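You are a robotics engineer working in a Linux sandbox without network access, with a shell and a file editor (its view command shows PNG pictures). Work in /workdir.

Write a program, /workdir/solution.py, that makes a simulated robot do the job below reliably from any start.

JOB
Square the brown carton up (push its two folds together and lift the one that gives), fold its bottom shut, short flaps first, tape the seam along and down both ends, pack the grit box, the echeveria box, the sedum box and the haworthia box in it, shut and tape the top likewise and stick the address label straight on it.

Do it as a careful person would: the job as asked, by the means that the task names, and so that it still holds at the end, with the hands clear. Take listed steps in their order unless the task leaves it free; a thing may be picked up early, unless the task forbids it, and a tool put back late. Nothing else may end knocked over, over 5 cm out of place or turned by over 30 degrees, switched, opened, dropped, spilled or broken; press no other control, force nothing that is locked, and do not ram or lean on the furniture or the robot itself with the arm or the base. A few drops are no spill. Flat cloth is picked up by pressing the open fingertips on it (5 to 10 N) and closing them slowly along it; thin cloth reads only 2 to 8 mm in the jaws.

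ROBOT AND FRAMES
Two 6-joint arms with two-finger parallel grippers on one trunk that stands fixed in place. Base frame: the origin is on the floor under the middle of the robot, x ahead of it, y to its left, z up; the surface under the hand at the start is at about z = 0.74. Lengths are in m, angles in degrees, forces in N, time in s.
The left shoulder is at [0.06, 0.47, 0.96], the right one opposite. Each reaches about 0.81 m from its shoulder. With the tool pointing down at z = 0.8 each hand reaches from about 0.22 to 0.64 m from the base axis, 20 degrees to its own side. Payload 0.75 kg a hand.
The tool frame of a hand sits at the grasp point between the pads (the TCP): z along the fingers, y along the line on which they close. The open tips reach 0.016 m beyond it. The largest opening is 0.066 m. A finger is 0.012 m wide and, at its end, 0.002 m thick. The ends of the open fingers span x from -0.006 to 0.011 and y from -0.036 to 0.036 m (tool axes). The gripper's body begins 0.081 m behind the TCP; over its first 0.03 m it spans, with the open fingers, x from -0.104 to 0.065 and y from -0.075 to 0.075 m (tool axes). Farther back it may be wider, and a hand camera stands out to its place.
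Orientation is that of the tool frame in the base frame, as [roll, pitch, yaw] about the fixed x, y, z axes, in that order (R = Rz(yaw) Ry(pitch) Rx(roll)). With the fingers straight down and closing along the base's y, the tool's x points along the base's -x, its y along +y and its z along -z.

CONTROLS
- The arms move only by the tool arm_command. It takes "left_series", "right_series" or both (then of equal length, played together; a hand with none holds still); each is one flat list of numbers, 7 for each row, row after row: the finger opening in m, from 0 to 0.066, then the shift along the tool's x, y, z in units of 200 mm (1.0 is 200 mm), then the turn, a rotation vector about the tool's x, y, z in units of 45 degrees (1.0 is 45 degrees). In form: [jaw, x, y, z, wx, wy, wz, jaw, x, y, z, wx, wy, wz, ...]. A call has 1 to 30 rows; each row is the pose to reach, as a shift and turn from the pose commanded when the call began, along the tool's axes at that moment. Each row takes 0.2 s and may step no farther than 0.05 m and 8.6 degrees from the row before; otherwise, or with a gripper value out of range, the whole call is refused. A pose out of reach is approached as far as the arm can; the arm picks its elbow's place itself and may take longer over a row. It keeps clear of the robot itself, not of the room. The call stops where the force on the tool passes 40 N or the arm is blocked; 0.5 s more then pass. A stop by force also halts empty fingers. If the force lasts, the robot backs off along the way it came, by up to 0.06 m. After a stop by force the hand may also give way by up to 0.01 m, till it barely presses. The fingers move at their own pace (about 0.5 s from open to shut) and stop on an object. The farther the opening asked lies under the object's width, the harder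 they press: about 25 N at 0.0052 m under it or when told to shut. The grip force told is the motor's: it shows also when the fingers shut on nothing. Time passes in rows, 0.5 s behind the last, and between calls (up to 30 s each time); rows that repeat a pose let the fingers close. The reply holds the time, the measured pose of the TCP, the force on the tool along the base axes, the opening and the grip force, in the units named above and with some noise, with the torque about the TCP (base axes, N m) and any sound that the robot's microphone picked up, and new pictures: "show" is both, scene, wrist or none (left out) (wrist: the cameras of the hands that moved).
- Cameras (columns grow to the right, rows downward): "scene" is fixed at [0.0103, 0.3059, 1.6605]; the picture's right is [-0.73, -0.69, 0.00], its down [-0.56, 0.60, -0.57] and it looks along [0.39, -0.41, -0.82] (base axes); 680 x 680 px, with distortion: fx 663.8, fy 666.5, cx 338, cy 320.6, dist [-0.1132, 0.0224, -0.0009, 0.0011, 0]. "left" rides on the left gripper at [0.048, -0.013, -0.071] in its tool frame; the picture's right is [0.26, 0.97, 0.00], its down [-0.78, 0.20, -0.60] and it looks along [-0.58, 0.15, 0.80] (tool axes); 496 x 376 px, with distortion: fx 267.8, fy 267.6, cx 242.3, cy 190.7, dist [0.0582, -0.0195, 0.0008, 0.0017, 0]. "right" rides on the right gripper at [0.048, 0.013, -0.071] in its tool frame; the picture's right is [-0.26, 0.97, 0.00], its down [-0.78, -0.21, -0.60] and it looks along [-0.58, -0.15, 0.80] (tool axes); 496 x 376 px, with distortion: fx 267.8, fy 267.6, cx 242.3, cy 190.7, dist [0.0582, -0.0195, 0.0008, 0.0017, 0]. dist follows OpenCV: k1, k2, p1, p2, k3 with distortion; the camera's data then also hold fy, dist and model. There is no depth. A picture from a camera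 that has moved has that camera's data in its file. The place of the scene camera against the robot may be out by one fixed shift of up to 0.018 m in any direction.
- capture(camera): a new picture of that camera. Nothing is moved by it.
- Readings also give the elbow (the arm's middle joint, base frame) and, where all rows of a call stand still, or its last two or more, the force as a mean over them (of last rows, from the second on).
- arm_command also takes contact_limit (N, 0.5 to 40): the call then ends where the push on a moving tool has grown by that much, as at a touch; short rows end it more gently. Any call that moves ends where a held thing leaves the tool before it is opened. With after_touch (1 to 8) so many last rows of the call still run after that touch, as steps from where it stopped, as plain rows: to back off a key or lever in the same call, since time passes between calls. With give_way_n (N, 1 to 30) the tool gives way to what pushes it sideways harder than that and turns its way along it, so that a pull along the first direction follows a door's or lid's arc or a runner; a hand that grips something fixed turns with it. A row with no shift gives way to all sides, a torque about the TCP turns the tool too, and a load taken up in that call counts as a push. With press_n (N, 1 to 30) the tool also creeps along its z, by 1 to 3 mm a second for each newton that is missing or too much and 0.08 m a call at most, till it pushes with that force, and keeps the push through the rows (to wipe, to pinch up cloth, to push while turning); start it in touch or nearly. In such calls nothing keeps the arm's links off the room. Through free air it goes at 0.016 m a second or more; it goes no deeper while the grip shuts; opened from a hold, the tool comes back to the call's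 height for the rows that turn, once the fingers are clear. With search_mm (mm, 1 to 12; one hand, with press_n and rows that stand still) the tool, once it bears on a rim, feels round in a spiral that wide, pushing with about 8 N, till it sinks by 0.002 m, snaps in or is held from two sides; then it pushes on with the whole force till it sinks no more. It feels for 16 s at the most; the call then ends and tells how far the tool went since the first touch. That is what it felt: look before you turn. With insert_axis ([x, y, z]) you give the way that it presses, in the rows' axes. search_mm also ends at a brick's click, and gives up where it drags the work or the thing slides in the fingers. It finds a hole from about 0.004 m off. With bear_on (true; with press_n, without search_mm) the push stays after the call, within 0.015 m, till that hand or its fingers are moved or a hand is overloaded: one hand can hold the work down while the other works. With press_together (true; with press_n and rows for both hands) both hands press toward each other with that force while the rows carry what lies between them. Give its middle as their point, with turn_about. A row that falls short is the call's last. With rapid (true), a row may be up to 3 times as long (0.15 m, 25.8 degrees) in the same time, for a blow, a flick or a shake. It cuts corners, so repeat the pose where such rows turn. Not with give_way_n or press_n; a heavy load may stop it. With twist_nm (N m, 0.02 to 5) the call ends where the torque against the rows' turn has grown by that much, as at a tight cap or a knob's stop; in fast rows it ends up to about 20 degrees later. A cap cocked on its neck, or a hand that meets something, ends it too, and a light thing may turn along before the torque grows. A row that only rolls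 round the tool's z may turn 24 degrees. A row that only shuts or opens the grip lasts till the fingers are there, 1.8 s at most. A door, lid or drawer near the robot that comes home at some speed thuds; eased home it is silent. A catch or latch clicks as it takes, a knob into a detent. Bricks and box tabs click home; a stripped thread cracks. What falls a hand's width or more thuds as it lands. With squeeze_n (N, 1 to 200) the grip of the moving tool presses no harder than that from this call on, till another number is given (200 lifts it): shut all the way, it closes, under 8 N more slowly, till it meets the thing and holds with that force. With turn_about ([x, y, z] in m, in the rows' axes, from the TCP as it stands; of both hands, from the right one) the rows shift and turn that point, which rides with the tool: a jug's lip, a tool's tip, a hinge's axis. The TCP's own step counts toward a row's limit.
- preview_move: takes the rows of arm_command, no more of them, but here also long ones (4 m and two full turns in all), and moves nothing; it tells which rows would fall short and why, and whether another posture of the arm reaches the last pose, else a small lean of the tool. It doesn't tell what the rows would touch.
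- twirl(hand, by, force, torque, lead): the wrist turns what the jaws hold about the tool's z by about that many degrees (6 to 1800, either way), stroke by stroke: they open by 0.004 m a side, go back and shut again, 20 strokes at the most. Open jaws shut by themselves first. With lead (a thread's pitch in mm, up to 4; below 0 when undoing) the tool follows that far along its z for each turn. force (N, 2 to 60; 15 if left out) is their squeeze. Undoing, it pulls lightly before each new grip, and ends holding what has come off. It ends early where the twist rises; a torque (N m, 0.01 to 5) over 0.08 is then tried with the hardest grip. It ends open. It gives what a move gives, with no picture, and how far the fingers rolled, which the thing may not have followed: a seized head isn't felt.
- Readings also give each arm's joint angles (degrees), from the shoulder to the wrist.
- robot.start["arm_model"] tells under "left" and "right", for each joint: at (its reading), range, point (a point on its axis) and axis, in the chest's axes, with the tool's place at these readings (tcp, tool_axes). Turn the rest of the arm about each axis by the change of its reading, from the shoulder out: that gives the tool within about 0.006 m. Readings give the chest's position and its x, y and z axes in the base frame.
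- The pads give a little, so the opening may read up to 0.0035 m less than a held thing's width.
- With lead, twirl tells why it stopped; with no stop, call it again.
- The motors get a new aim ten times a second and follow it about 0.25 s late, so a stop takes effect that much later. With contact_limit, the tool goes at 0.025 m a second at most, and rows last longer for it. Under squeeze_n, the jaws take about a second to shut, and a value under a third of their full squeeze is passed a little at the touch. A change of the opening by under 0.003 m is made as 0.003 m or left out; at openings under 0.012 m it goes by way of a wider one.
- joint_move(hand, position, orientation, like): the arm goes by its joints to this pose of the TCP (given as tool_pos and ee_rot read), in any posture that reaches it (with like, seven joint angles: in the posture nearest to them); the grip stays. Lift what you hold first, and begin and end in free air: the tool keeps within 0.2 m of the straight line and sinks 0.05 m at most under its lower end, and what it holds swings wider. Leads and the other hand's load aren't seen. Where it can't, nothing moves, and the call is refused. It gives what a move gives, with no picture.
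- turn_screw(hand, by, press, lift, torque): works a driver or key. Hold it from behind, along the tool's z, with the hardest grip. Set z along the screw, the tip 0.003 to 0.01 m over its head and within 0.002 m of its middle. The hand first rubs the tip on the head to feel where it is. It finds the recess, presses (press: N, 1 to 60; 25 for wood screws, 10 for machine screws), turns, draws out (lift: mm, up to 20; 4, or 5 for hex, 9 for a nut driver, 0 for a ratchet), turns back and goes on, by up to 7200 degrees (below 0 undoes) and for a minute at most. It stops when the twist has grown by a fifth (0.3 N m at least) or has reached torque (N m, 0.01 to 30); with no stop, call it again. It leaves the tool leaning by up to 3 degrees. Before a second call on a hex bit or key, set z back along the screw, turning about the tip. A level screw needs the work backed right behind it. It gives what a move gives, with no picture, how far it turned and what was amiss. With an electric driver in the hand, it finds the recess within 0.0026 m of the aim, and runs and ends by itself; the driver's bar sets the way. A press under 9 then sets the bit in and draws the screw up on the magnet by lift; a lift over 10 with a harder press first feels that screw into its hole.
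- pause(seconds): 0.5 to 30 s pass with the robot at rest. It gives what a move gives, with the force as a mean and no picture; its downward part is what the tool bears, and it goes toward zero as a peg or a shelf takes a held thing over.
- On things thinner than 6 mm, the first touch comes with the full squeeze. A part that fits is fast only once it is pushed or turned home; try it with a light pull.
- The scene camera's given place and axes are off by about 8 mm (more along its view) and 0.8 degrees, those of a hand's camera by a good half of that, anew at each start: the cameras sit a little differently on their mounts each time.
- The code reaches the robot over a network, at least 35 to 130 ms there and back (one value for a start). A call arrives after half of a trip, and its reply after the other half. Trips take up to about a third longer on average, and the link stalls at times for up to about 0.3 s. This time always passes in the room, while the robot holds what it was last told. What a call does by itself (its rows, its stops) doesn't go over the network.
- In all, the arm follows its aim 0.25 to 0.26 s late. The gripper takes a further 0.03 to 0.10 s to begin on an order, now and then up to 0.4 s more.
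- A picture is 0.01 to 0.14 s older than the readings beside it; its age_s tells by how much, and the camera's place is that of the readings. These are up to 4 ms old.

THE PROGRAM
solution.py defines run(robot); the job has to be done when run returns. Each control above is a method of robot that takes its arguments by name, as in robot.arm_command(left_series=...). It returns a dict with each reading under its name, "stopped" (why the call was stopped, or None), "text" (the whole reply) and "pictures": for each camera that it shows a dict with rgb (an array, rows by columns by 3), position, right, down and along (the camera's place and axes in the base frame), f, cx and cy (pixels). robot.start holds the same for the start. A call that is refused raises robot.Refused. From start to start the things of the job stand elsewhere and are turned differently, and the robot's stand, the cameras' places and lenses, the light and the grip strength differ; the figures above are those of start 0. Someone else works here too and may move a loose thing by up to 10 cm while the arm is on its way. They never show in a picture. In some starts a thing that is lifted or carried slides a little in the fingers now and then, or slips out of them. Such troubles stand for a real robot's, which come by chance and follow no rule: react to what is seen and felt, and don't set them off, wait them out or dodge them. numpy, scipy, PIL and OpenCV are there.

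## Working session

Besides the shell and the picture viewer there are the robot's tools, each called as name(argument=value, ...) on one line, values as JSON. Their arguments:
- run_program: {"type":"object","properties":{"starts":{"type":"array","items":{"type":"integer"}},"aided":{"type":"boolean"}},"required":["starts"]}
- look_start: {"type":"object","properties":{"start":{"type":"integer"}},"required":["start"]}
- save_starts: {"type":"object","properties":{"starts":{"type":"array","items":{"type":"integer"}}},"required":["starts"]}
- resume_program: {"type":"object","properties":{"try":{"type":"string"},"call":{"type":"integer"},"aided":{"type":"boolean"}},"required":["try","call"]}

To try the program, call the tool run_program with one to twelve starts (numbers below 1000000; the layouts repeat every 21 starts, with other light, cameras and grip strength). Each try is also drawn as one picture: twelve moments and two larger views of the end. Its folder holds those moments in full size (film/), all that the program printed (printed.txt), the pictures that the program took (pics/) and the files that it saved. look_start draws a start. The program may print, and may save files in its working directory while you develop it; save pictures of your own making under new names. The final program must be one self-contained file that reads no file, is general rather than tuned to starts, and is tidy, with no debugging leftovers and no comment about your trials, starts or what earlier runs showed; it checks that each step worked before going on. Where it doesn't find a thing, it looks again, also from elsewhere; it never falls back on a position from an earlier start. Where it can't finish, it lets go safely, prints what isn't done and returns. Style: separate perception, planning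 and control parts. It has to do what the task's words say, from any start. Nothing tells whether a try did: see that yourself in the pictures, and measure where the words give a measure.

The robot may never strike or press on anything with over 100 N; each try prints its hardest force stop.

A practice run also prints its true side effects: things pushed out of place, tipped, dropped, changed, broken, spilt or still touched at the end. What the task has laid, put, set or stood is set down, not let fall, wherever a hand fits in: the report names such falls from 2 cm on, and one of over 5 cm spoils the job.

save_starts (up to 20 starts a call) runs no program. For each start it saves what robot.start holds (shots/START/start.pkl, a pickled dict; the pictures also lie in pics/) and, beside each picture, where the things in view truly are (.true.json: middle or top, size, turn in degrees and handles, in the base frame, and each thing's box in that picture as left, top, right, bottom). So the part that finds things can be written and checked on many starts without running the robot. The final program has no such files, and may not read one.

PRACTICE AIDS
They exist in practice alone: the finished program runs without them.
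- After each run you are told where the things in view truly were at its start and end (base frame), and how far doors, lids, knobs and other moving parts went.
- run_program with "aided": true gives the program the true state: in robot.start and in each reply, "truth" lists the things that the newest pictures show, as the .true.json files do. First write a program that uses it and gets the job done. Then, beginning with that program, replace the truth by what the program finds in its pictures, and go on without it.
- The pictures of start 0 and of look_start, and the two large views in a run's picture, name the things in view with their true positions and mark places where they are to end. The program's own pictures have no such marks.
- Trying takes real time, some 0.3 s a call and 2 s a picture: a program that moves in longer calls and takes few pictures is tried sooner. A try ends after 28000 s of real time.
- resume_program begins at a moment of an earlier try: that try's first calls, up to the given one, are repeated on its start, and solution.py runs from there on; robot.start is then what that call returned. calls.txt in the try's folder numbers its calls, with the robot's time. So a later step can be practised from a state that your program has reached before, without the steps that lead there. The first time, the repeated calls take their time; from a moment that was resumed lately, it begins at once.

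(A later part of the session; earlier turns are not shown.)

```bash
cd /workdir; cat src/3b_plans.py
```

```text
# ----------------------------------------------------------------------------
# Planning: the hands' ways through each step
# ----------------------------------------------------------------------------

SURVEY = {
    "left": [(50, 40, 60, -20, 110, 45), (50, 35, 65, -25, 45, 90), (50, 30, 85, -75, 25, 30),
             (70, -5, 115, -55, 65, -45), (75, 25, 95, -70, 90, -115), (35, 25, 65, -15, 95, -95),
             (-15, -20, 150, -110, -70, -155), (50, -15, 140, 0, 20, 90),
             (55, 35, 70, 140, -45, 95)],
    "right": [(65, 35, 55, -10, 90, 0), (60, 45, 55, -60, 85, 30), (35, 45, 65, 70, 60, 50),
              (60, 40, 55, 120, -75, 50), (25, -10, 145, 145, 20, -20), (-20, 15, 95, 75, 75, 0),
              (20, 5, 105, -15, 25, 5), (65, 0, 125, -125, 20, -70), (40, 40, 55, -145, -55, 140)]}
OVERVIEWS = [("right", 0.46, -0.22, 20, 60, 0.38), ("right", 0.5, -0.48, 45, 55, 0.36),
             ("right", 0.46, -0.55, -10, 65, 0.35), ("left", 0.46, -0.1, -45, 50, 0.42),
             ("left", 0.5, 0.14, -25, 65, 0.36), ("left", 0.38, 0.28, -15, 70, 0.36)]
PARKED = {"left": vec(-5, -20, 105, 0, 85, -5), "right": vec(-5, -20, 105, 0, 85, -5)}
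WORK_PLACE = Block(vec(0.405, -0.155, TABLE), rz(-48), np.zeros(3))
WORK_AREA = [Block(WORK_PLACE.centre, WORK_PLACE.R, vec(0.25, 0.22, 0.2)),
             Block(vec(0.29, -0.01, TABLE), np.eye(3), vec(0.12, 0.12, 0.2))]
GUN_CENTRE, GUN_WEIGHT, GUN_GIVE = vec(0.03, 0, 0), 3.8, 6.3
SPREAD_FLAPS = (0, -25, 0, -40)
END = {"left": -1, "right": 1}


def viewpoint(target, azimuth, dip, distance, off=46):
    """A pose that shows the target to the hand's camera, `off` the line of the fingers."""
    R = aim(azimuth, 90 - off - dip)
    return Goal(target - distance * aim(azimuth, 90 - dip)[:, 2] - R @ vec(0.048, 0, -0.071),
                R, OPEN)


def best_viewpoint(hand, target, aside, room):
    """A pose from which the hand sees the target against the table; None if there is none."""
    toward = heading(target - SHOULDER[hand])
    goals = (viewpoint(target, toward + SIDE[hand] * (aside + turn), dip, distance, 24)
             for turn in (0, 20, -25) for dip in (55, 45, 65, 35) for distance in (0.42, 0.35))
    return next((goal for goal in goals if merit(hand, [goal], room) >= 1), None)


def easiest(hand, ways):
    return max(ways, key=lambda way: best_posture(hand, way)[1])


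def goals_of(legs, hand):
    """A motion is a list of legs; each holds a speed and the goals of the hands that move."""
    return [goal for leg in legs for goal in leg.get(hand, [])]


def lower_wall(flat):
    """The middle of the long wall that the flat carton lies on."""
    return Block(flat.at(-WIDTH / 2, 0, -FLAT[2] / 2), flat.R, np.zeros(3))


def squaring_lane(base):
    """The room that the carton and the left hand take up while it is squared."""
    return [Block(base.at(0.04, 0, 0), base.R, vec(0.44, 0.26, 0.2)),
            Block(base.at(-0.215, 0, 0), base.R, vec(0.1, 0.12, 0.2))]


def slide_track(flat, place):
    return [standing_at(pose, FLAT) for pose in np.linspace(pose_of(flat), pose_of(place), 4)[1:]]


def clash(blocks, others, margin):
    return any(block.distance(other.lattice(0.02)).min() < margin
               for block in blocks for other in others)


def squaring_place(flat, fixtures, boxes, effort):
    """The flat carton's best place for squaring: in both hands' reach, clear of the fixtures,
    near to where it lies, and with few boxes to be put aside. None if there is none.
    Any shift at all has to be worth the `effort`, a length."""
    def cost(place):
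        x, y, yaw = pose_of(lower_wall(place))
        shift = norm(place.centre - flat.centre) + abs(place.yaw - flat.yaw) / 700
        awkward = max(0, abs(x - 0.425) - 0.02) + max(0, abs(y + 0.15) - 0.04)
        awkward += max(0, abs(yaw + 80) - 12) / 500
        return (shift + effort * (shift > 0) + 5 * awkward
                + 0.05 * sum(clash(squaring_lane(lower_wall(place)), [box], 0) for box in boxes))

    def is_clear(place):
        base, room = lower_wall(place), Room(fixtures)
        leaning = Carton("lying", pose_of(base) - 0.075 * base.R[:, 0], 45).plates()
        return (not clash(slide_track(flat, place), fixtures, 0.004 * (place is not flat))
                and not clash(leaning + [standing_at(pose_of(base), vec(0.27, FLAT[1], 0.15))],
                              fixtures, 0.004)
                and all(merit(hand, [goal.shifted(0.016 * UP) for goal in way], room, True) > 0.5
                        for hand, way in (("left", [fold_stop(base, angle=angle) for angle in (0, 90)]),
                                          ("right", [fold_pusher(base, 0.278, 0, 0)]))))

    places = [standing_at((*(vec(x, y, 0) + rz(yaw)[:, 0] * WIDTH / 2)[:2], yaw), FLAT)
              for x, y, yaw in grid_points(np.arange(0.405, 0.47, 0.015),
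                                           np.arange(-0.2, -0.07, 0.015), range(-98, -59, 6))]
    return next(filter(is_clear, sorted([flat] + places, key=cost)), None)


def sliding_ways(flat, place, room):
    """The open fingertips pressing on the flat carton and drawing it to its place.
    It takes both hands to turn it; the right one alone does where the left one has no room."""
    def way(along, across, turn, lean):
        def on(block, force, rise=0.0):
            return touch_goal(block.at(along, across, 0.002 + rise), UP, aim(block.yaw + turn, lean),
                              force, OPEN)

        return [on(flat, 0, 0.08), on(flat, 0, 0.015), on(flat, 0), on(flat, 8),
                on(place, 8), on(place, 0), on(place, 0, 0.08)]

    def best(hand, *choices):
        return max(((merit(hand, [goal.shifted(0.01 * UP) for goal in goals], room), goals)
                    for goals in itertools.starmap(way, itertools.product(*choices))),
                   key=lambda rated: rated[0])

    fit, left = best("left", (-0.12, -0.15), (0, -0.07), (20, 0, 45), (40, 25))
    right = best("right", (0.06, 0.03) if fit > 0 else (0.012,), (0, -0.035), (90,), (0, 10, 20))[1]
    return {"left": left, "right": right} if fit > 0 else {"right": right}


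def fold_stop(base, force=0.0, jaw=0.0037, angle=0):
    """The left fingers on the table as a stop for the left fold. They stand so far apart
    that the upper one meets the fold between its two layers, where a push opens it best.
    As the end walls rise to the angle, the hand leans back out of their way."""
    return tip_goal(base.at(-0.114, 0, 0.002), aim(base.yaw, np.interp(angle, (45, 78), (35, 44)), -90),
                    jaw, 0.8 * force * base.R[:, 0] - 8 * UP)


def fold_pusher(base, x, z, force, lean=8, down=0):
    return tip_goal(base.at(x, 0, z), aim(base.yaw + 180, lean, 90), 0.0,
                    -force * base.R[:, 0] - down * UP)


def fold_lifter(base, angle, most=15):
    """The right fingers leading the right fold round its arc. From near square on
    they bear down on it, so that the table's friction can take over from the left stop."""
    force = np.interp(angle, (12, 28, 40, 55), (most, 10, 5, 3))
    down = np.interp(angle, (78, 90, 110, 130), (0, 8, 8, 2))
    lean = np.interp(angle, (78, 90), (8, -24))
    low = np.interp(angle, (6, 60, 78), (0.003, 0.004, 0.022))
    overhang = 21 - lean
    return fold_pusher(base, 0.114 + 0.147 * cos(angle) + low * sin(overhang),
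                       0.002 + 0.147 * sin(angle) - low * cos(overhang), force, lean, down)


def pushing_legs(base, jaw):
    """Both hands coming down beside the flat carton and pushing its folds together."""
    left = replace(base, centre=base.at(-0.007, 0, 0))
    stop, beside = fold_stop(left, 0, jaw), fold_pusher(base, 0.278, 0.001, 0, down=4)
    return [dict(speed=0.08, left=[stop.shifted(rise * UP) for rise in (0.08, 0.012)],
                 right=[beside.shifted(rise * UP) for rise in (0.08, 0.012)]),
            dict(speed=0.02, left=[stop], right=[beside]),
            dict(speed=0.015, left=[fold_stop(left, force, jaw) for force in (0, 6, 11)],
                 right=[fold_pusher(left, 0.266, 0.001, 0, down=2),
                        fold_pusher(left, 0.262, 0.002, 6), fold_pusher(left, 0.261, 0.004, 11)])]


def catching_legs(seen, base, angle):
    """Both hands coming down beside a carton that is open to the angle, and sliding it to its base."""
    stop, beside = fold_stop(seen).shifted(seen.way(-0.015, 0, 0)), fold_lifter(base, angle)
    return [dict(speed=0.08, left=[stop.shifted(rise * UP) for rise in (0.16, 0.012)],
                 right=[beside.shifted(base.way(0.035, 0, rise)) for rise in (0.08, 0)]),
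            dict(speed=0.03, left=[stop, fold_stop(base, 3)])]


def lifting_leg(base, jaw, angles, most=15):
    lift = [fold_lifter(base, angle, most) for angle in angles]
    return dict(speed=0.025, right=lift, left=[fold_stop(base, norm(goal.push[:2]), jaw, angle)
                                               for goal, angle in zip(lift, angles)])


def leaving_stop(stop, base):
    return [stop.shifted(base.way(-back, 0, rise))
            for back, rise in ((0.012, 0.002), (0.02, 0.015), (0.1, 0.12))]


def overbending_ways(base):
    """The right fingers leaning the carton far past square, since its creases spring back,
    and their way off it."""
    bend = [fold_lifter(base, angle) for angle in np.linspace(100, 140, 7)]
    off = fold_lifter(base, 85).shifted(0.01 * UP)
    return bend, [goal.shifted(0) for goal in bend[-2::-1]] + [off, off.shifted(base.way(0.04, 0, 0.05))]


def standing_ways(rim, place):
    """The ways into the lying carton's near mouth, and on to stand it with that mouth up."""
    tube = Block(rim.at(0, 0, -HEIGHT / 2), rim.R, vec(LENGTH + 0.005, WIDTH + 0.006, FLAT[1]))
    turn = wrap(place.yaw - tube.yaw)

    def pinch(tube, roll, jaw, back=0.0, tilt=0):
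        return tip_goal(tube.at(0, WIDTH / 2, HEIGHT / 2 - 0.017 + back),
                        tube.R @ rx(-tilt) @ aim(0, 0, roll), jaw)

    def on_the_way(t, lift):
        moved = Block(tube.centre + (place.centre - tube.centre) * t,
                      rz(turn * t) @ tube.R @ rx(-90 * t), tube.size)
        moved.centre[2] += TABLE + lift - moved.corners()[:, 2].min()
        return moved

    def ways(roll):
        return ([pinch(tube, roll, 0.05, 0.105, 25).shifted(0.08 * UP),
                 pinch(tube, roll, 0.05, 0.105, 25), pinch(tube, roll, 0.05, 0.05, 15),
                 pinch(tube, roll, 0.03, 0.02), pinch(tube, roll, 0.03)],
                [pinch(on_the_way(t, 0.015), roll, 0.0) for t in np.linspace(0, 1, 13)]
                + [pinch(on_the_way(1, 0), roll, 0.0)])

    enter, carry = max(map(ways, (0, 180)), key=lambda w: best_posture("right", w[0] + w[1])[1])
    down = carry[-1]
    leave = [Goal(down.p + UP * rise, turned(place.R[:, 1] * lean) @ down.R, 0.03)
             for rise, lean in ((0.02, 0), (0.105, 15))]
    return enter, carry, leave


def short_flap_way(rim, hand):
    """From outside a short flap, with it far into the carton, and back out."""
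    end = END[hand]

    def at(angle, roll, away=0.0):
        reach = np.interp(angle, (0, 80), (0.062, 0.04))
        normal = rim.way(end * cos(angle), 0, sin(angle))
        point = rim.at(end * (0.1065 - reach * sin(angle)), 0, reach * cos(angle))
        return touch_goal(point + normal * (CARD + away), normal,
                          aim(rim.yaw + 90 + 90 * end, np.interp(angle, (45, 110), (35, 18)), roll),
                          0 if away else np.interp(angle, (0, 45), (0, 6)))

    def way(roll):
        return ([at(0, roll, 0.025).shifted(rim.way(0.04 * end, 0, 0.04)), at(0, roll, 0.025)]
                + [at(angle, roll) for angle in np.linspace(0, 135, 10)]
                + [at(75, roll, 0.01), at(60, roll, 0.02),
                   at(60, roll, 0.02).shifted(rim.way(0.06 * end, 0, 0.05))])

    return easiest(hand, map(way, (90, -90)))


def wedge_way(rim):
    """The open right fingers going down between the short flaps, to keep both under the rim."""
    def way(twist):
        down = touch_goal(rim.at(0, -0.032, -0.018), UP, aim(rim.yaw - 90 + twist, 0), 0, OPEN)
        return [down.shifted(0.115 * UP), down.shifted(0.04 * UP), down]

    return easiest("right", map(way, (-20, 20)))


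def flap_pinch(rim, angle, jaw, back=0.0):
    """The left fingers round the far long flap's end, with that flap at the given angle."""
    R = rim.R @ rx(angle)
    goal = tip_goal(rim.at(0, WIDTH / 2 - CARD / 2, 0) + R @ vec(-0.088 - back, 0, 0.052),
                    R @ aim(0, 75), jaw)
    return goal if jaw else replace(goal, push=-3 * UP, twist=rim.way(min(angle / 130, 0.3), 0, 0))


def against(pinch, pusher):
    """The pinch, bracing the carton against the other hand's level push."""
    force = -pusher.push * vec(1, 1, 0)
    return replace(pinch, push=pinch.push + force,
                   twist=pinch.twist + np.cross(pusher.tip - pinch.tip, force) * UP)


def near_flap_way(rim, start, braced):
    """From outside the near long flap, with it down flat, and back out.
    Where the left hand braces the carton, the push begins on that side."""
    def at(angle, roll, away=0.0):
        reach = np.interp(angle, (-40, 0, 90), (0.055, 0.062, 0.05))
        normal = rim.way(0, -cos(angle), sin(angle))
        point = rim.at(np.interp(angle, (45, 80), (-0.035 if braced else 0.035, 0.035)),
                       reach * sin(angle) - WIDTH / 2 + CARD, reach * cos(angle))
        return touch_goal(point + normal * (CARD + away), normal, aim(rim.yaw + 90, 25, roll),
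                          0 if away else np.interp(angle - start, (0, 25), (0, 5)))

    outside = at(start, 90).shifted(rim.way(0, -0.04, 0))
    return ([outside.shifted(0.07 * UP), outside]
            + [at(angle, 90) for angle in np.linspace(start, 90, 2 + int((90 - start) / 12))]
            + [at(90, 90).shifted(rim.way(0.02, -0.03, 0.06))])


def seam_press_way(rim):
    """The open left fingers laying both long flaps flat, near the left end."""
    down = touch_goal(rim.at(-0.065, 0, CARD), UP, aim(rim.yaw, 45), 12, OPEN)
    return [down.shifted(rim.way(0, 0.02, 0.1)), down.shifted(rim.way(0, 0.02, 0.06)),
            down.shifted(0.01 * UP, push=-4 * UP), down]


def steady_way(rim):
    """The left fingers bearing on the far long flap, clear of the gun's way."""
    down = touch_goal(rim.at(-0.05, 0.052, CARD), UP, aim(rim.yaw - 48, 55), 15)
    return [down.shifted(0.03 * UP), down.shifted(0.01 * UP), down]


def gun_grip(gun):
    return Goal(gun.at(*GUN_GRIP), aim(gun.yaw, 48, 180), 0.045)


def gripped_gun():
    """The gun in the tool's axes, as that grip should leave it."""
    R = aim(0, 53, 180).T
    return Block(-R @ GUN_GRIP, R, GUN)


def gun_lift(grip):
    """The way from a grip on the lying gun up over it.
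    The grip is turned a little where the wrist could not take it."""
    def posture(turn, rise=0.0):
        q = inverse("right", grip.p + rise * UP, rz(turn) @ grip.R)
        if q is None:
            raise Failure("the tape gun is out of reach")
        return q

    turn = max((0, 3, -3, 6, -6), key=lambda turn: min(joint_margin(posture(turn)), 8,
                                                       posture(turn, 0.015)[4]))
    low, raised = posture(turn), posture(turn, 0.015)
    return joint_way("right", [low, raised, raised - 10 * SHOULDER_LIFT], grip.jaw)


def gun_goal(held, rim, x, z, pitch, push=(0, 0)):
    """The goal that puts the held gun's roller at x and z from the rim's middle. A positive
    pitch leans the handle to the left end. The gun rocks in the fingers as on a spring."""
    axes = rim.R @ ry(-pitch) @ frame(vec(0, -1, 0), vec(1, 0, 0))
    push = rim.way(push[0], 0, push[1])
    torque = -(np.cross(GUN_CENTRE - GUN_GRIP, GUN_WEIGHT * axes[2])
               + np.cross(ROLLER - GUN_GRIP, push @ axes))
    rocked = held.R @ rz(GUN_GIVE * torque[2])
    R = axes @ rocked.T
    return Goal(rim.at(x, 0, z) - R @ (held.at(*GUN_GRIP) + rocked @ (ROLLER - GUN_GRIP)), R, 0.0, push)


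def gun_way(held, rim, *stations):
    """Goals through stations of (x, z, pitch, push along x, push along z)."""
    stations = np.array([station + (0,) * (5 - len(station)) for station in stations], float)
    rows = [stations[0]]
    for a, b in zip(stations, stations[1:]):
        rows += list(np.linspace(a, b, 2 + int(abs(b[2] - a[2]) / 7))[1:])
    return [gun_goal(held, rim, *row[:3], row[3:]) for row in rows]


WALL, TOP = 0.1255, 0.0155
TAPING = {
    "bring": [(0.16, 0.05, 0), (0.19, 0.02, -8), (0.16, -0.05, -45)],
    "start": [(WALL, -0.05, -45), (WALL, -0.047, -45, -6)],
    "climb": [(WALL, -0.04, -45, -6, 1), (WALL, 0, -40, -6, 1), (WALL, 0.024, -24, -4, 1),
              (0.102, 0.028, -10), (0.1, 0.028, 10), (0.1, TOP, 15), (0.098, TOP, 15, 0, -6)],
    "first half": [(0.098, TOP, 15, 0, -6), (0.09, TOP, 15, -1.5, -6), (0.02, TOP, 5, -1.5, -6)],
    "second half": [(0.02, TOP, 5, -1.5, -6), (-0.095, TOP, 45, -1.5, -6), (-0.14, TOP, 55, -1.5, -4),
                    (-0.141, -0.01, 58), (-WALL, -0.017, 58), (-WALL, -0.021, 58, 6)],
    "descend": [(-WALL, -0.017, 58, 7), (-WALL, -0.052, 58, 8, -1), (-WALL, -0.052, 58, 8)],
    "cut": [(-WALL, -0.052, 58, 6), (-WALL, -0.052, 40, 4), (-WALL - 0.003, -0.05, 30, 4)],
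    "cut deeper": [(-WALL - 0.003, -0.05, 30, 4), (-WALL - 0.008, -0.052, 18, 5)],
    "leave": [(-0.16, -0.04, 30), (-0.165, 0.05, 30), (-0.15, 0.11, 30), (-0.05, 0.09, 10)]}


def shifting_way(hand, pose, place, room):
    """The shut fingers on an end wall, sliding the carton to its place against the other hand."""
    def way(twist, lean, roll):
        def at(pose, away=0.0):
            carton = standing_at(pose, vec(LENGTH, WIDTH, HEIGHT))
            return touch_goal(carton.at(END[hand] * (LENGTH / 2 + CARD + away), 0, 0.005),
                              carton.way(END[hand], 0, 0),
                              aim(carton.yaw + 90 + 90 * END[hand] + twist, lean, roll), 0 if away else 6)

        return [at(pose, 0.03).shifted(0.05 * UP), at(pose, 0.012), at(pose), at(place),
                at(place, 0.012), at(place, 0.03).shifted(0.05 * UP)]

    return max((way(*how) for how in itertools.product((0, -30, 30), (55, 45), (0, 180))),
               key=lambda way: merit(hand, way, room))


def end_viewpoint(rim, room):
    """A pose from which the right hand sees the right end wall; None if there is none."""
    goals = (viewpoint(rim.at(LENGTH / 2, 0, -0.03), rim.yaw + turn, dip, distance, 24)
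             for dip in (40, 52) for turn in (145, 130) for distance in (0.3, 0.24))
    return next((goal for goal in goals if merit("right", [goal], room) >= 1), None)


def turning_ways(rim, place):
    """The ways of both hands to clamp the carton's end walls, turn it over and set it down.
    The open left fingers roll it and the shut right ones are its pivot. The left ones hold
    only while they are nearly square to the wall, so it is first slid to where the wrist has room."""
    start, home = rim.at(0, 0, -0.06), place.at(0, 0, 0.063)
    aside, high, low = (place.at(0.065, 0, z) for z in (start[2] - TABLE, 0.18, 0.063))

    def clamp(centre, yaw, roll, lean, away=0.0):
        along = rz(yaw)[:, 0]
        reach, force = LENGTH / 2 + CARD + away, 0 if away else 9
        return (touch_goal(centre - reach * along, -along,
                           rz(yaw) @ ry(lean) @ rx(roll) @ aim(0, 90), force, OPEN),
                touch_goal(centre + reach * along, along, aim(yaw + 150, 55), force))

    steps = {"near": [clamp(start + 0.04 * UP, rim.yaw, -180, 45, 0.025),
                      clamp(start, rim.yaw, -180, 40, 0.008)],
             "clamp": [clamp(start, rim.yaw, -180, 40)],
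             "lift": [clamp(aside, place.yaw, -180, 30), clamp(aside, place.yaw, -180, 11),
                      clamp(high, place.yaw, -180, 0)],
             "roll": [clamp(high, place.yaw, roll, 0) for roll in range(-165, 1, 15)],
             "lower": [clamp(low + rise * UP, place.yaw, 0, lean)
                       for rise, lean in ((0.06, 6), (0.012, 11))],
             "down": [clamp(low - 0.002 * UP, place.yaw, 0, 11)],
             "slide": [clamp(centre - 0.002 * UP, place.yaw, 0, 35) for centre in (low, home)],
             "leave": [clamp(home, place.yaw, 0, 35, 0.008),
                       clamp(home + 0.06 * UP, place.yaw, 0, 40, 0.025)]}
    return {name: dict(zip(HANDS, map(list, zip(*pairs)))) for name, pairs in steps.items()}


def spreading_way(rim, hand):
    """From inside a long flap, with it outward and down, and back up."""
    side, most = -END[hand], 45 if hand == "left" else 72
    R = aim(rim.yaw + 5, 45, 30) if hand == "left" else aim(rim.yaw + 180, 20, -90)

    def at(angle, away=0.0):
        normal = rim.way(0, -side * cos(angle), sin(angle))
        reach = np.interp(angle, (0, 60), (0.062, 0.052))
        point = rim.at(0.015, side * (WIDTH / 2 + reach * sin(angle)), reach * cos(angle))
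        return touch_goal(point + normal * (CARD / 2 + away), normal, R,
                          0 if away else np.interp(angle, (0, 24), (0, 6)))

    return ([at(0, 0.016).shifted(0.05 * UP), at(0, 0.016)]
            + [at(angle) for angle in np.linspace(0, most, 7)]
            + [at(0.4 * most, 0.01), at(0.4 * most, 0.01).shifted(0.06 * UP)])


LABEL_SIDE, LABEL_BITE = 0.035, 0.013


def label_ways(label, rim, roll, twist):
    """The left hand's ways to pinch the label's free end, peel it off, and lay it on a flap.
    The fingers come at that end askew by the twist."""
    R = aim(twist, 76, roll)

    def at_feeder(back, rise, jaw):
        return tip_goal(label.at(0, LABEL_BITE - 0.05 - back, rise), label.R @ rz(90) @ R, jaw)

    def at_carton(back, rise, dip, jaw=0.0):
        return tip_goal(rim.at(LABEL_BITE - 0.05 - back, LABEL_SIDE, CARD + rise),
                        rim.R @ ry(dip - 14) @ R, jaw)

    return {"enter": [at_feeder(0.05, 0.03, 0.035), at_feeder(0.03, 0.002, 0.035),
                      at_feeder(0, 0.001, 0.035)],
            "peel": [at_feeder(0.004, 0.015, 0.0), at_feeder(0.025, 0.045, 0.0),
                     at_feeder(0.07, 0.11, 0.0)],
            "bring": [at_carton(0, 0.085, 8)],
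            "lay": [at_carton(-0.002, 0.035, 8), at_carton(0, 0.007, 22)],
            "leave": [at_carton(0, 0.008, 24, 0.008), at_carton(0.03, 0.012, 24, 0.008),
                      at_carton(0.07, 0.06, 24, 0.008)]}


def label_press(rim, x, jaw, force=5.0, rise=0.0):
    """The right fingertips on the label."""
    return touch_goal(rim.at(x, LABEL_SIDE, CARD + rise), UP, aim(rim.yaw + 180, 25),
                      0 if rise else force, jaw)
```

```bash
cd /workdir; cat src/3c_boxes.py src/2d_finding.py
```

```text
# ----------------------------------------------------------------------------
# Planning: where and how the boxes are taken and put
# ----------------------------------------------------------------------------

@dataclass(frozen=True)
class Grasp:
    """The fingers across a box's width: how they are turned against its length, leaned along
    it and tilted across it, and how far they are from its middle."""
    turn: float
    lean: float
    tilt: float = 0.0
    offset: float = 0.0

    def way(self, box):
        axes = box.R @ rz(self.turn)
        R = axes @ rx(self.tilt) @ aim(0, self.lean)
        down = tip_goal(box.centre + axes @ vec(self.offset, 0, 0.015 * sin(abs(self.tilt)) - 0.001),
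                        R, OPEN)
        return [down.shifted(0.025 * UP - 0.05 * R[:, 2]), down]

    def span(self, size):
        """The opening that the box needs."""
        askew = abs(wrap(self.turn, 180))
        return (size[1] + 0.02 * sin(askew)) / cos(askew) + size[2] / 2 * sin(abs(self.tilt))

    def settled(self):
        """The grasp once the fingers have drawn the box partly square."""
        return replace(self, tilt=self.tilt / 2, turn=self.turn - wrap(self.turn, 180) / 2)

    def held(self, size):
        """The box in the tool's axes."""
        down = self.settled().way(Block(np.zeros(3), np.eye(3), size))[-1]
        return Block(-down.p @ down.R, down.R.T, size)


BOX_SQUEEZE, PACKING_LEAN = 10, -6
MOVING_GRASPS = {Grasp(flip + askew, lean, tilt, -shift * np.sign(lean)):
                 abs(lean) / 150 + abs(tilt) / 30 + abs(askew) / 35 + 12 * shift
                 for flip in (0, 180) for askew in (0, 12, -12, 24, -24) for tilt in (0, 12, -12)
                 for lean in (0, 10, 20, 30, 40, 50, 58, -10, -20, -30) for shift in (0.018, 0)}
PACKING_GRASPS = {Grasp(flip, PACKING_LEAN + more, 0, 0.011): abs(more) / 30
                  for flip in (0, 180) for more in (0, -7, 7, -14, 14)}


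def rated_grasps(hand, box, grasps, room):
    """The grasps that the hand can take, each with its merit less its cost, best first."""
    merits = {grasp: merit(hand, grasp.way(box), room, True) for grasp in grasps
              if grasp.span(box.size) < OPEN - 0.004}
    return sorted(((value - grasps[grasp], grasp) for grasp, value in merits.items() if value > 0),
                  key=lambda pair: -pair[0])


def free_spots(size, table, room, xs, ys, margin):
    """Places on the table where a box stands clear of the room."""
    spots = (Block(vec(x, y, TABLE + size[2] / 2), rz(yaw), size)
             for x, y, yaw in grid_points(xs, ys, range(0, 180, 15))
             if table.distance(vec(x, y, table.centre[2])) < -0.035)
    return [spot for spot in spots if room.gap(spot.lattice(), 0, table=False) > margin]


def handover_spots(size, table, room):
    """Places from which the right hand can pack a box, each with its merit."""
    rated = ((rated_grasps("right", spot, PACKING_GRASPS, room), spot)
             for spot in free_spots(size, table, room, np.arange(0.29, 0.5, 0.02),
                                    np.arange(0.01, 0.14, 0.02), 0.02))
    return [(grasps[0][0], spot) for grasps, spot in rated if grasps]


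def spare_spots(box, table, room):
    """Places to keep a box, rated by how near they are to it and to the left hand."""
    spots = free_spots(box.size, table, room, np.arange(0.29, 0.6, 0.03),
                       np.arange(0.02, 0.45, 0.03), 0.03)
    return [(-norm(spot.centre - box.centre) - 2 * max(0.5, norm(spot.centre - SHOULDER["left"])),
             spot) for spot in spots]


def best_transfer(box, spots, room):
    """The hand, grasp and place that best take a box to one of the rated spots; or None."""
    best, best_value = None, -math.inf
    spots = sorted(spots, key=lambda pair: -pair[0])
    for hand in HANDS:
        for value, grasp in rated_grasps(hand, box, MOVING_GRASPS, room)[:10]:
            for worth, spot in spots:
                if value + worth < best_value + 0.02:
                    break
                for place in (spot, replace(spot, R=spot.R @ rz(180))):
                    landing = merit(hand, grasp.settled().way(place), room, True)
                    total = value + worth + landing - 1 - abs(wrap(place.yaw - box.yaw)) / 900
                    if landing > 0 and total > best_value:
                        best, best_value = (hand, grasp, place), total
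    return best


def packing_way(rim, slot, held):
    """From over the carton down to one of its four places. The fingers widen toward the hand,
    so it tilts to the middle, with its camera's housing that way too."""
    end = (1, -1)[slot % 2]
    tilt, ys = (16, (0.012, 0.026, 0.036, 0.037)) if slot < 2 else (-4, (-0.02, -0.03, -0.03, -0.022))
    R = rim.R @ rx(tilt) @ aim(90 + 90 * end, PACKING_LEAN)
    floor = TABLE + CARD - (held.corners() @ R[2]).min() + R[2, 2] * TIP - rim.centre[2]
    return [tip_goal(rim.at(x * end, y, floor + rise), R, 0.0)
            for x, y, rise in zip((0.024, 0.034, 0.039, 0.039), ys, (0.188, 0.1, 0.03, 0))]
# ----------------------------------------------------------------------------
# Perception: finding the things
#
# Each finder returns the thing and its sureness, which is over 1 where it truly shows.
# ----------------------------------------------------------------------------

def find_table(views):
    """The table, by its near, left and right edges."""
    def edge(steps, points):
        shown = seen_mean(view.sample(likeness(view, "table"), points) for view in views)
        return steps[np.argmax(np.cumsum(np.percentile(shown, 70, axis=1) - 0.35))]

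    xs, ys = np.arange(0.4, 0.15, -0.005), np.arange(0.2, 0.9, 0.005)
    near = edge(xs, grid_points(xs, np.linspace(-0.6, 0.3, 60), [TABLE]).reshape(len(xs), -1, 3))
    left, right = (side * edge(ys, grid_points(side * ys, np.linspace(0.36, 0.66, 30), [TABLE])
                               [:, [1, 0, 2]].reshape(len(ys), -1, 3)) for side in (1, -1))
    return Block(vec(near + 0.35, (left + right) / 2, TABLE - 0.5), np.eye(3),
                 vec(0.7, left - right, 1))


def fit_top(views, size, poses, weights=1.0):
    """The pose near one of these at which a block's top face shows best, and its contrast."""
    pose = poses[np.argmax(edge_contrast(views, size, poses, 0.005) * weights)]
    for reach in (0.003, 0.0015):
        pose = climb(lambda pose: edge_contrast(views, size, pose, reach)[0], pose,
                     (reach, reach, 1000 * reach), 2)
    return pose, edge_contrast(views, size, pose, 0.003, 0.2)[0]


def find_box(views, poses, colour, size):
    """Glare may bleach a box, so white counts a little for every colour."""
    inside = Block(size[2] * 0.55 * UP, np.eye(3), size * vec(0.75, 0.6, 0.6)).lattice(0.03)
    body = Block(size[2] / 2 * UP, np.eye(3), size - 0.006).lattice(0.03)

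    def fit(poses, shares):
        near = facing(views, standing_at(poses[0], size).centre)
        solid = 1 - colour_share(near, "table", poses, body)
        pose, contrast = fit_top(near, size, poses, (shares + 0.5) * solid ** 2)
        shown = {c: colour_share(near, c, pose, body)[0] for c in BOX_COLOURS.values()}
        rival = max(shown[c] for c in shown if c not in (colour, "white"))
        lead = (0.14 if colour == "white" else shown[colour]) - rival
        return standing_at(pose, size), contrast / 0.39 * np.clip(1 + 4 * lead, 0.3, 1.15), lead

    shares = colour_share(views, colour, poses, inside) + colour_share(views, "white", poses, inside) / 4
    return max((fit(*peak) for peak in peaks(poses, shares, 4)),
               key=lambda found: min(found[1], 1.3) + found[2])[:2]


def find_label(views, poses, height):
    """The white label at this height; on its dark feeder, its y points away from its free end."""
    white = grid_points((-0.027, 0.027), (-0.044, -0.01, 0.025), [height])
    dark = grid_points((-0.048, 0.048), (0, 0.035, 0.07), [height])
    shares = colour_share(views, "white", poses, white) - sum(
        colour_share(views, colour, poses, dark) for colour in ("white", "table"))
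    poses, shares = leading(poses, shares, 1500)
    views = facing(views, vec(*poses[0][:2], TABLE + height))
    pose, contrast = fit_top(views, vec(*LABEL[:2], height), poses, np.maximum(shares, 0) + 0.1)
    return Block(vec(*pose[:2], TABLE + height), rz(pose[2]), LABEL), contrast / 0.38


class CardCover:
    """How well a set of blocks covers the card, bare, taped or bleached, that some views show.
    Pixels count most where only the bare table could be behind the card."""

    def __init__(self, views, table, others):
        self.views, self.weights, self.evidence = views, [], []
        top = table.corners()[table.corners()[:, 2] > table.centre[2]]
        for view in views:
            bare = silhouette(view, [top]) > silhouette(view, [block.corners() for block in others])
            card = np.maximum(likeness(view, "card"), 0.55 * np.maximum(
                likeness(view, "orange"), likeness(view, "bleached")))
            self.weights.append(np.float32(np.where(bare, 1, 0.35) * view.free))
            self.evidence.append(self.weights[-1] * np.nan_to_num(
                1.3 * card - 0.7 * likeness(view, "table") - np.where(bare, 0.3, 0.45)).astype(np.float32))

    def masks(self, blocks):
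        solids = [block.corners() for block in blocks]
        return [silhouette(view, solids) for view in self.views]

    def score(self, blocks):
        return sum(map(total, self.evidence, self.masks(blocks)))

    def sureness(self, blocks):
        return self.score(blocks) / (0.45 * sum(map(total, self.weights, self.masks(blocks))) + 1000)


def find_flat(views, poses, cover_of):
    inside = grid_points(np.linspace(-0.17, 0.17, 5), np.linspace(-0.11, 0.11, 4), [FLAT[2]])
    starts = leading(poses, colour_share(views, "card", poses, inside), 20)[0]
    cover = cover_of(facing(views, vec(*starts[0][:2], TABLE)))
    x, y, yaw = best_of(lambda pose: cover.score([standing_at(pose, FLAT)]), starts, (0.008, 0.008, 3))
    flat = standing_at((x, y, wrap(yaw + 80, 180) - 80), FLAT)
    return flat, cover.sureness([flat])


def find_carton(cover, carton, rigid=False):
    """The opened carton, within a hand's width of where it is thought to be.
    Its flaps are taken to stand as they are thought to, unless the views speak against it."""
    def shaped(values):
        return replace(carton, pose=values[:3], skew=values[3], flaps=tuple(np.minimum(values[4:], 90)))

    def score(values):
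        return cover.score(shaped(values).plates()) - 6 * np.abs(values[4:] - carton.flaps).sum()

    views, shape = cover.views, np.r_[carton.skew, carton.flaps]
    centred = replace(carton, pose=np.zeros(3)).plates()
    inside = np.vstack([plate.lattice(0.12) for plate in centred]) * vec(0.9, 0.9, 1) - TABLE * UP
    poses = poses_round(carton.pose, 0.12, 0.015, carton.pose[2] + np.arange(-30, 31, 10))
    poses = [carton.pose, *leading(poses, colour_share(views, "card", poses, inside), 20)[0]]
    values = np.r_[best_of(lambda pose: score(np.r_[pose, shape]), poses, (0.006, 0.006, 3)), shape]
    if not rigid:
        for k in range(4, 8):
            values = max((np.r_[values[:k], angle, values[k + 1:]]
                          for angle in (values[k], *range(-60, 91, 15))), key=score)
        values = climb(score, values, (0.006, 0.006, 3, 4, 8, 8, 8, 8))
    return shaped(values), cover.sureness(shaped(values).plates())


def tape_share(views, rim, end=0, depths=(0.024, 0.032, 0.04, 0.046)):
    """The share of the seam, or of these depths on an end wall, where some view shows
    both edges of the tape. None if too little of it shows."""
    across = np.linspace(-0.04, 0.04, 21)
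    spots = (grid_points([end * (LENGTH + CARD) / 2], across, -vec(*depths)) if end else
             grid_points(np.linspace(-0.095, 0.095, 12), across, [CARD]))
    spots = rim.centre + spots[np.argsort(spots[:, 1], kind="stable")].reshape(21, -1, 3) @ rim.R.T
    edges = np.full(spots.shape[1], math.nan)
    for view in views:
        if unit(view.p - spots[10, 0]) @ rim.way(end, 0, not end) > 0.2:
            colours = view.sample(view.colours, spots)
            steps = np.sqrt((colours[2:] - colours[:-2]) ** 2 @ vec(1, 1, 0.6))
            edges = np.fmax(edges, np.fmin(steps[:7].max(0), steps[-7:].max(0)))
    shown = edges[np.isfinite(edges)]
    return float(np.mean(shown > 0.075)) if 2 * len(shown) >= len(edges) else None


def box_share(view, name, rim):
    """How much of a box's top shows in its colour inside the carton, whose card warms the light."""
    top = grid_points(np.linspace(-0.03, 0.03, 7), np.linspace(-0.016, 0.016, 5),
                      [CARD + BOX_SIZES[name][2]])
    poses = [(*rim.at(x, y, 0)[:2], rim.yaw + turn) for x, y, turn
             in grid_points(np.linspace(-0.06, 0.06, 9), np.linspace(-0.045, 0.045, 7), (0, 90))]
    shown = np.maximum(*(likeness(lit, BOX_COLOURS[name]) for lit in (view, view.tinted((0.06, -0.01)))))
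    return np.nan_to_num(view.sample(shown, placed(poses, top))).mean(-1).max()


def fit_gun(views, model, starts, steps):
    """The gun of the model whose red and orange parts best cover such pixels."""
    evidence = [[np.nan_to_num(likeness(view, colour) - 0.4) for colour in ("red", "orange")]
                for view in views]

    def masks(gun, view):
        hub, handle, *tape = (gun.centre + part @ gun.R.T
                              for part in (GUN_HUB, GUN_HANDLE, GUN_ROLL, *GUN_TAPE))
        red = silhouette(view, [handle, hub] if (view.p - hub[0]) @ gun.R[:, 2] > 0 else [handle])
        return red, cv2.subtract(silhouette(view, tape), red)

    def score(values):
        return sum(sum(map(total, images, masks(model(values), view)))
                   for images, view in zip(evidence, views))

    values = best_of(score, starts, steps)
    area = sum(np.count_nonzero(sum(masks(model(values), view)) & view.free) for view in views)
    return model(values), score(values) / (0.25 * area + 200)


def find_gun(views, poses):
    red = np.vstack([grid_points(np.linspace(-0.145, -0.045, 5), [-0.017], [0.04]),
                     vec(0.037, 0.009, 0.053) + 0.026 * RING[::6]])
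    start = poses[np.argmax(colour_share(views, "red", poses, red))]
    return fit_gun(facing(views, vec(*start[:2], TABLE + GUN[2]), 4),
                   lambda pose: standing_at(pose, GUN), [start], (0.006, 0.006, 4))


def find_held_gun(views, tool, held):
    """The gun in the tool's axes; between flat fingers it can only shift, and droop.
    Since it is known to be there, a third of the usual likeness will do."""
    def model(values):
        R = held.R @ ry(values[3])
        shift = np.clip(values[:3], (-0.04, -0.005, -0.05), (0.04, 0.005, 0.05))
        centre = held.at(*shift) + (held.R - R) @ vec(0.07, 0, 0)
        return Block(tool.p + tool.R @ centre, tool.R @ R, GUN)

    starts = [vec(0, 0, -0.116 * sin(droop), droop) for droop in range(-15, 16, 5)]
    gun, sureness = fit_gun(views, model, starts, (0.004, 0.003, 0.004, 3))
    return Block((gun.centre - tool.p) @ tool.R, tool.R.T @ gun.R, GUN), 3 * sureness


class Scene:
    """What is known of the table and of the things on it."""
    GRIDS = {"flat": (0.015, 180, 7.5), "gun": (0.012, 360, 7.5), "label": (0.008, 360, 10)}

    def __init__(self):
        self.table = None
        self.things = {}
        self.carton = None

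    def blocks(self, *without):
        blocks = [block for name, block in self.things.items() if name not in without]
        if "label" in self.things and "feeder" not in without:
            blocks.append(feeder_of(self.things["label"]))
        if self.carton and "carton" not in without:
            blocks += self.carton.plates()
        return blocks

    def cover(self, views):
        return CardCover(views, self.table, BACKDROP + self.blocks("flat", "carton"))

    def search(self, name, views, poses):
        if name == "flat":
            return find_flat(views, poses, self.cover)
        if name == "gun":
            return find_gun(views, poses)
        if name == "label":
            return find_label(views, poses, FEEDER[2])
        size = self.things[name].size if name in self.things else BOX_SIZES[name]
        return find_box(views, poses, BOX_COLOURS[name], size)

    def find(self, name, views, reach=None):
        """Search the free table for a thing, or only so far round its last place."""
        step, period, turn = self.GRIDS.get(name, (0.008, 180, 15))
        centre = self.things[name].centre if reach else vec(0.5, -0.15)
        places = poses_round(centre, reach or 0.68, step, [TABLE - 0.1])
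        places = places[(self.table.distance(places) < 0) & (places[:, 0] < 0.72)]
        for block in self.blocks(name, "feeder" if name == "label" else name):
            places = places[block.distance(places * vec(1, 1, 0) + block.centre[2] * UP) > 0.012]
        yaws = np.arange(0, period, turn)
        poses = np.c_[np.repeat(places[:, :2], len(yaws), 0), np.tile(yaws, len(places))]
        block, sureness = self.search(name, views, poses) if len(poses) else (None, 0)
        if sureness > 1:
            self.things[name] = block
        return sureness > 1

    def refit(self, name, views):
        """The thing close to its known place, and its sureness."""
        known = self.things[name]
        return self.search(name, views, poses_round(known.centre, 0.012, 0.004,
                                                    known.yaw + np.arange(-12, 13, 6)))

    def uncluttered(self, views):
        """The views without the carton, which may hide other things."""
        solids = [plate.corners() for plate in self.carton.plates()] if self.carton else []
        return [view.without(silhouette(view, solids) > 0) for view in views]

    def update(self, views):
        """Search anew for what no longer shows where it was."""
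        views = self.uncluttered(views)
        for name, known in self.things.items():
            shown = sum(np.isfinite(view.sample(view.colours, known.corners())[:, 0]) for view in views)
            if shown.min() > 0 and name != "flat":
                block, sureness = self.refit(name, views)
                if sureness < 1.1:
                    self.find(name, views, 0.13)
                elif not is_near(pose_of(block), pose_of(known), 0.005, 5):
                    self.things[name] = block
```

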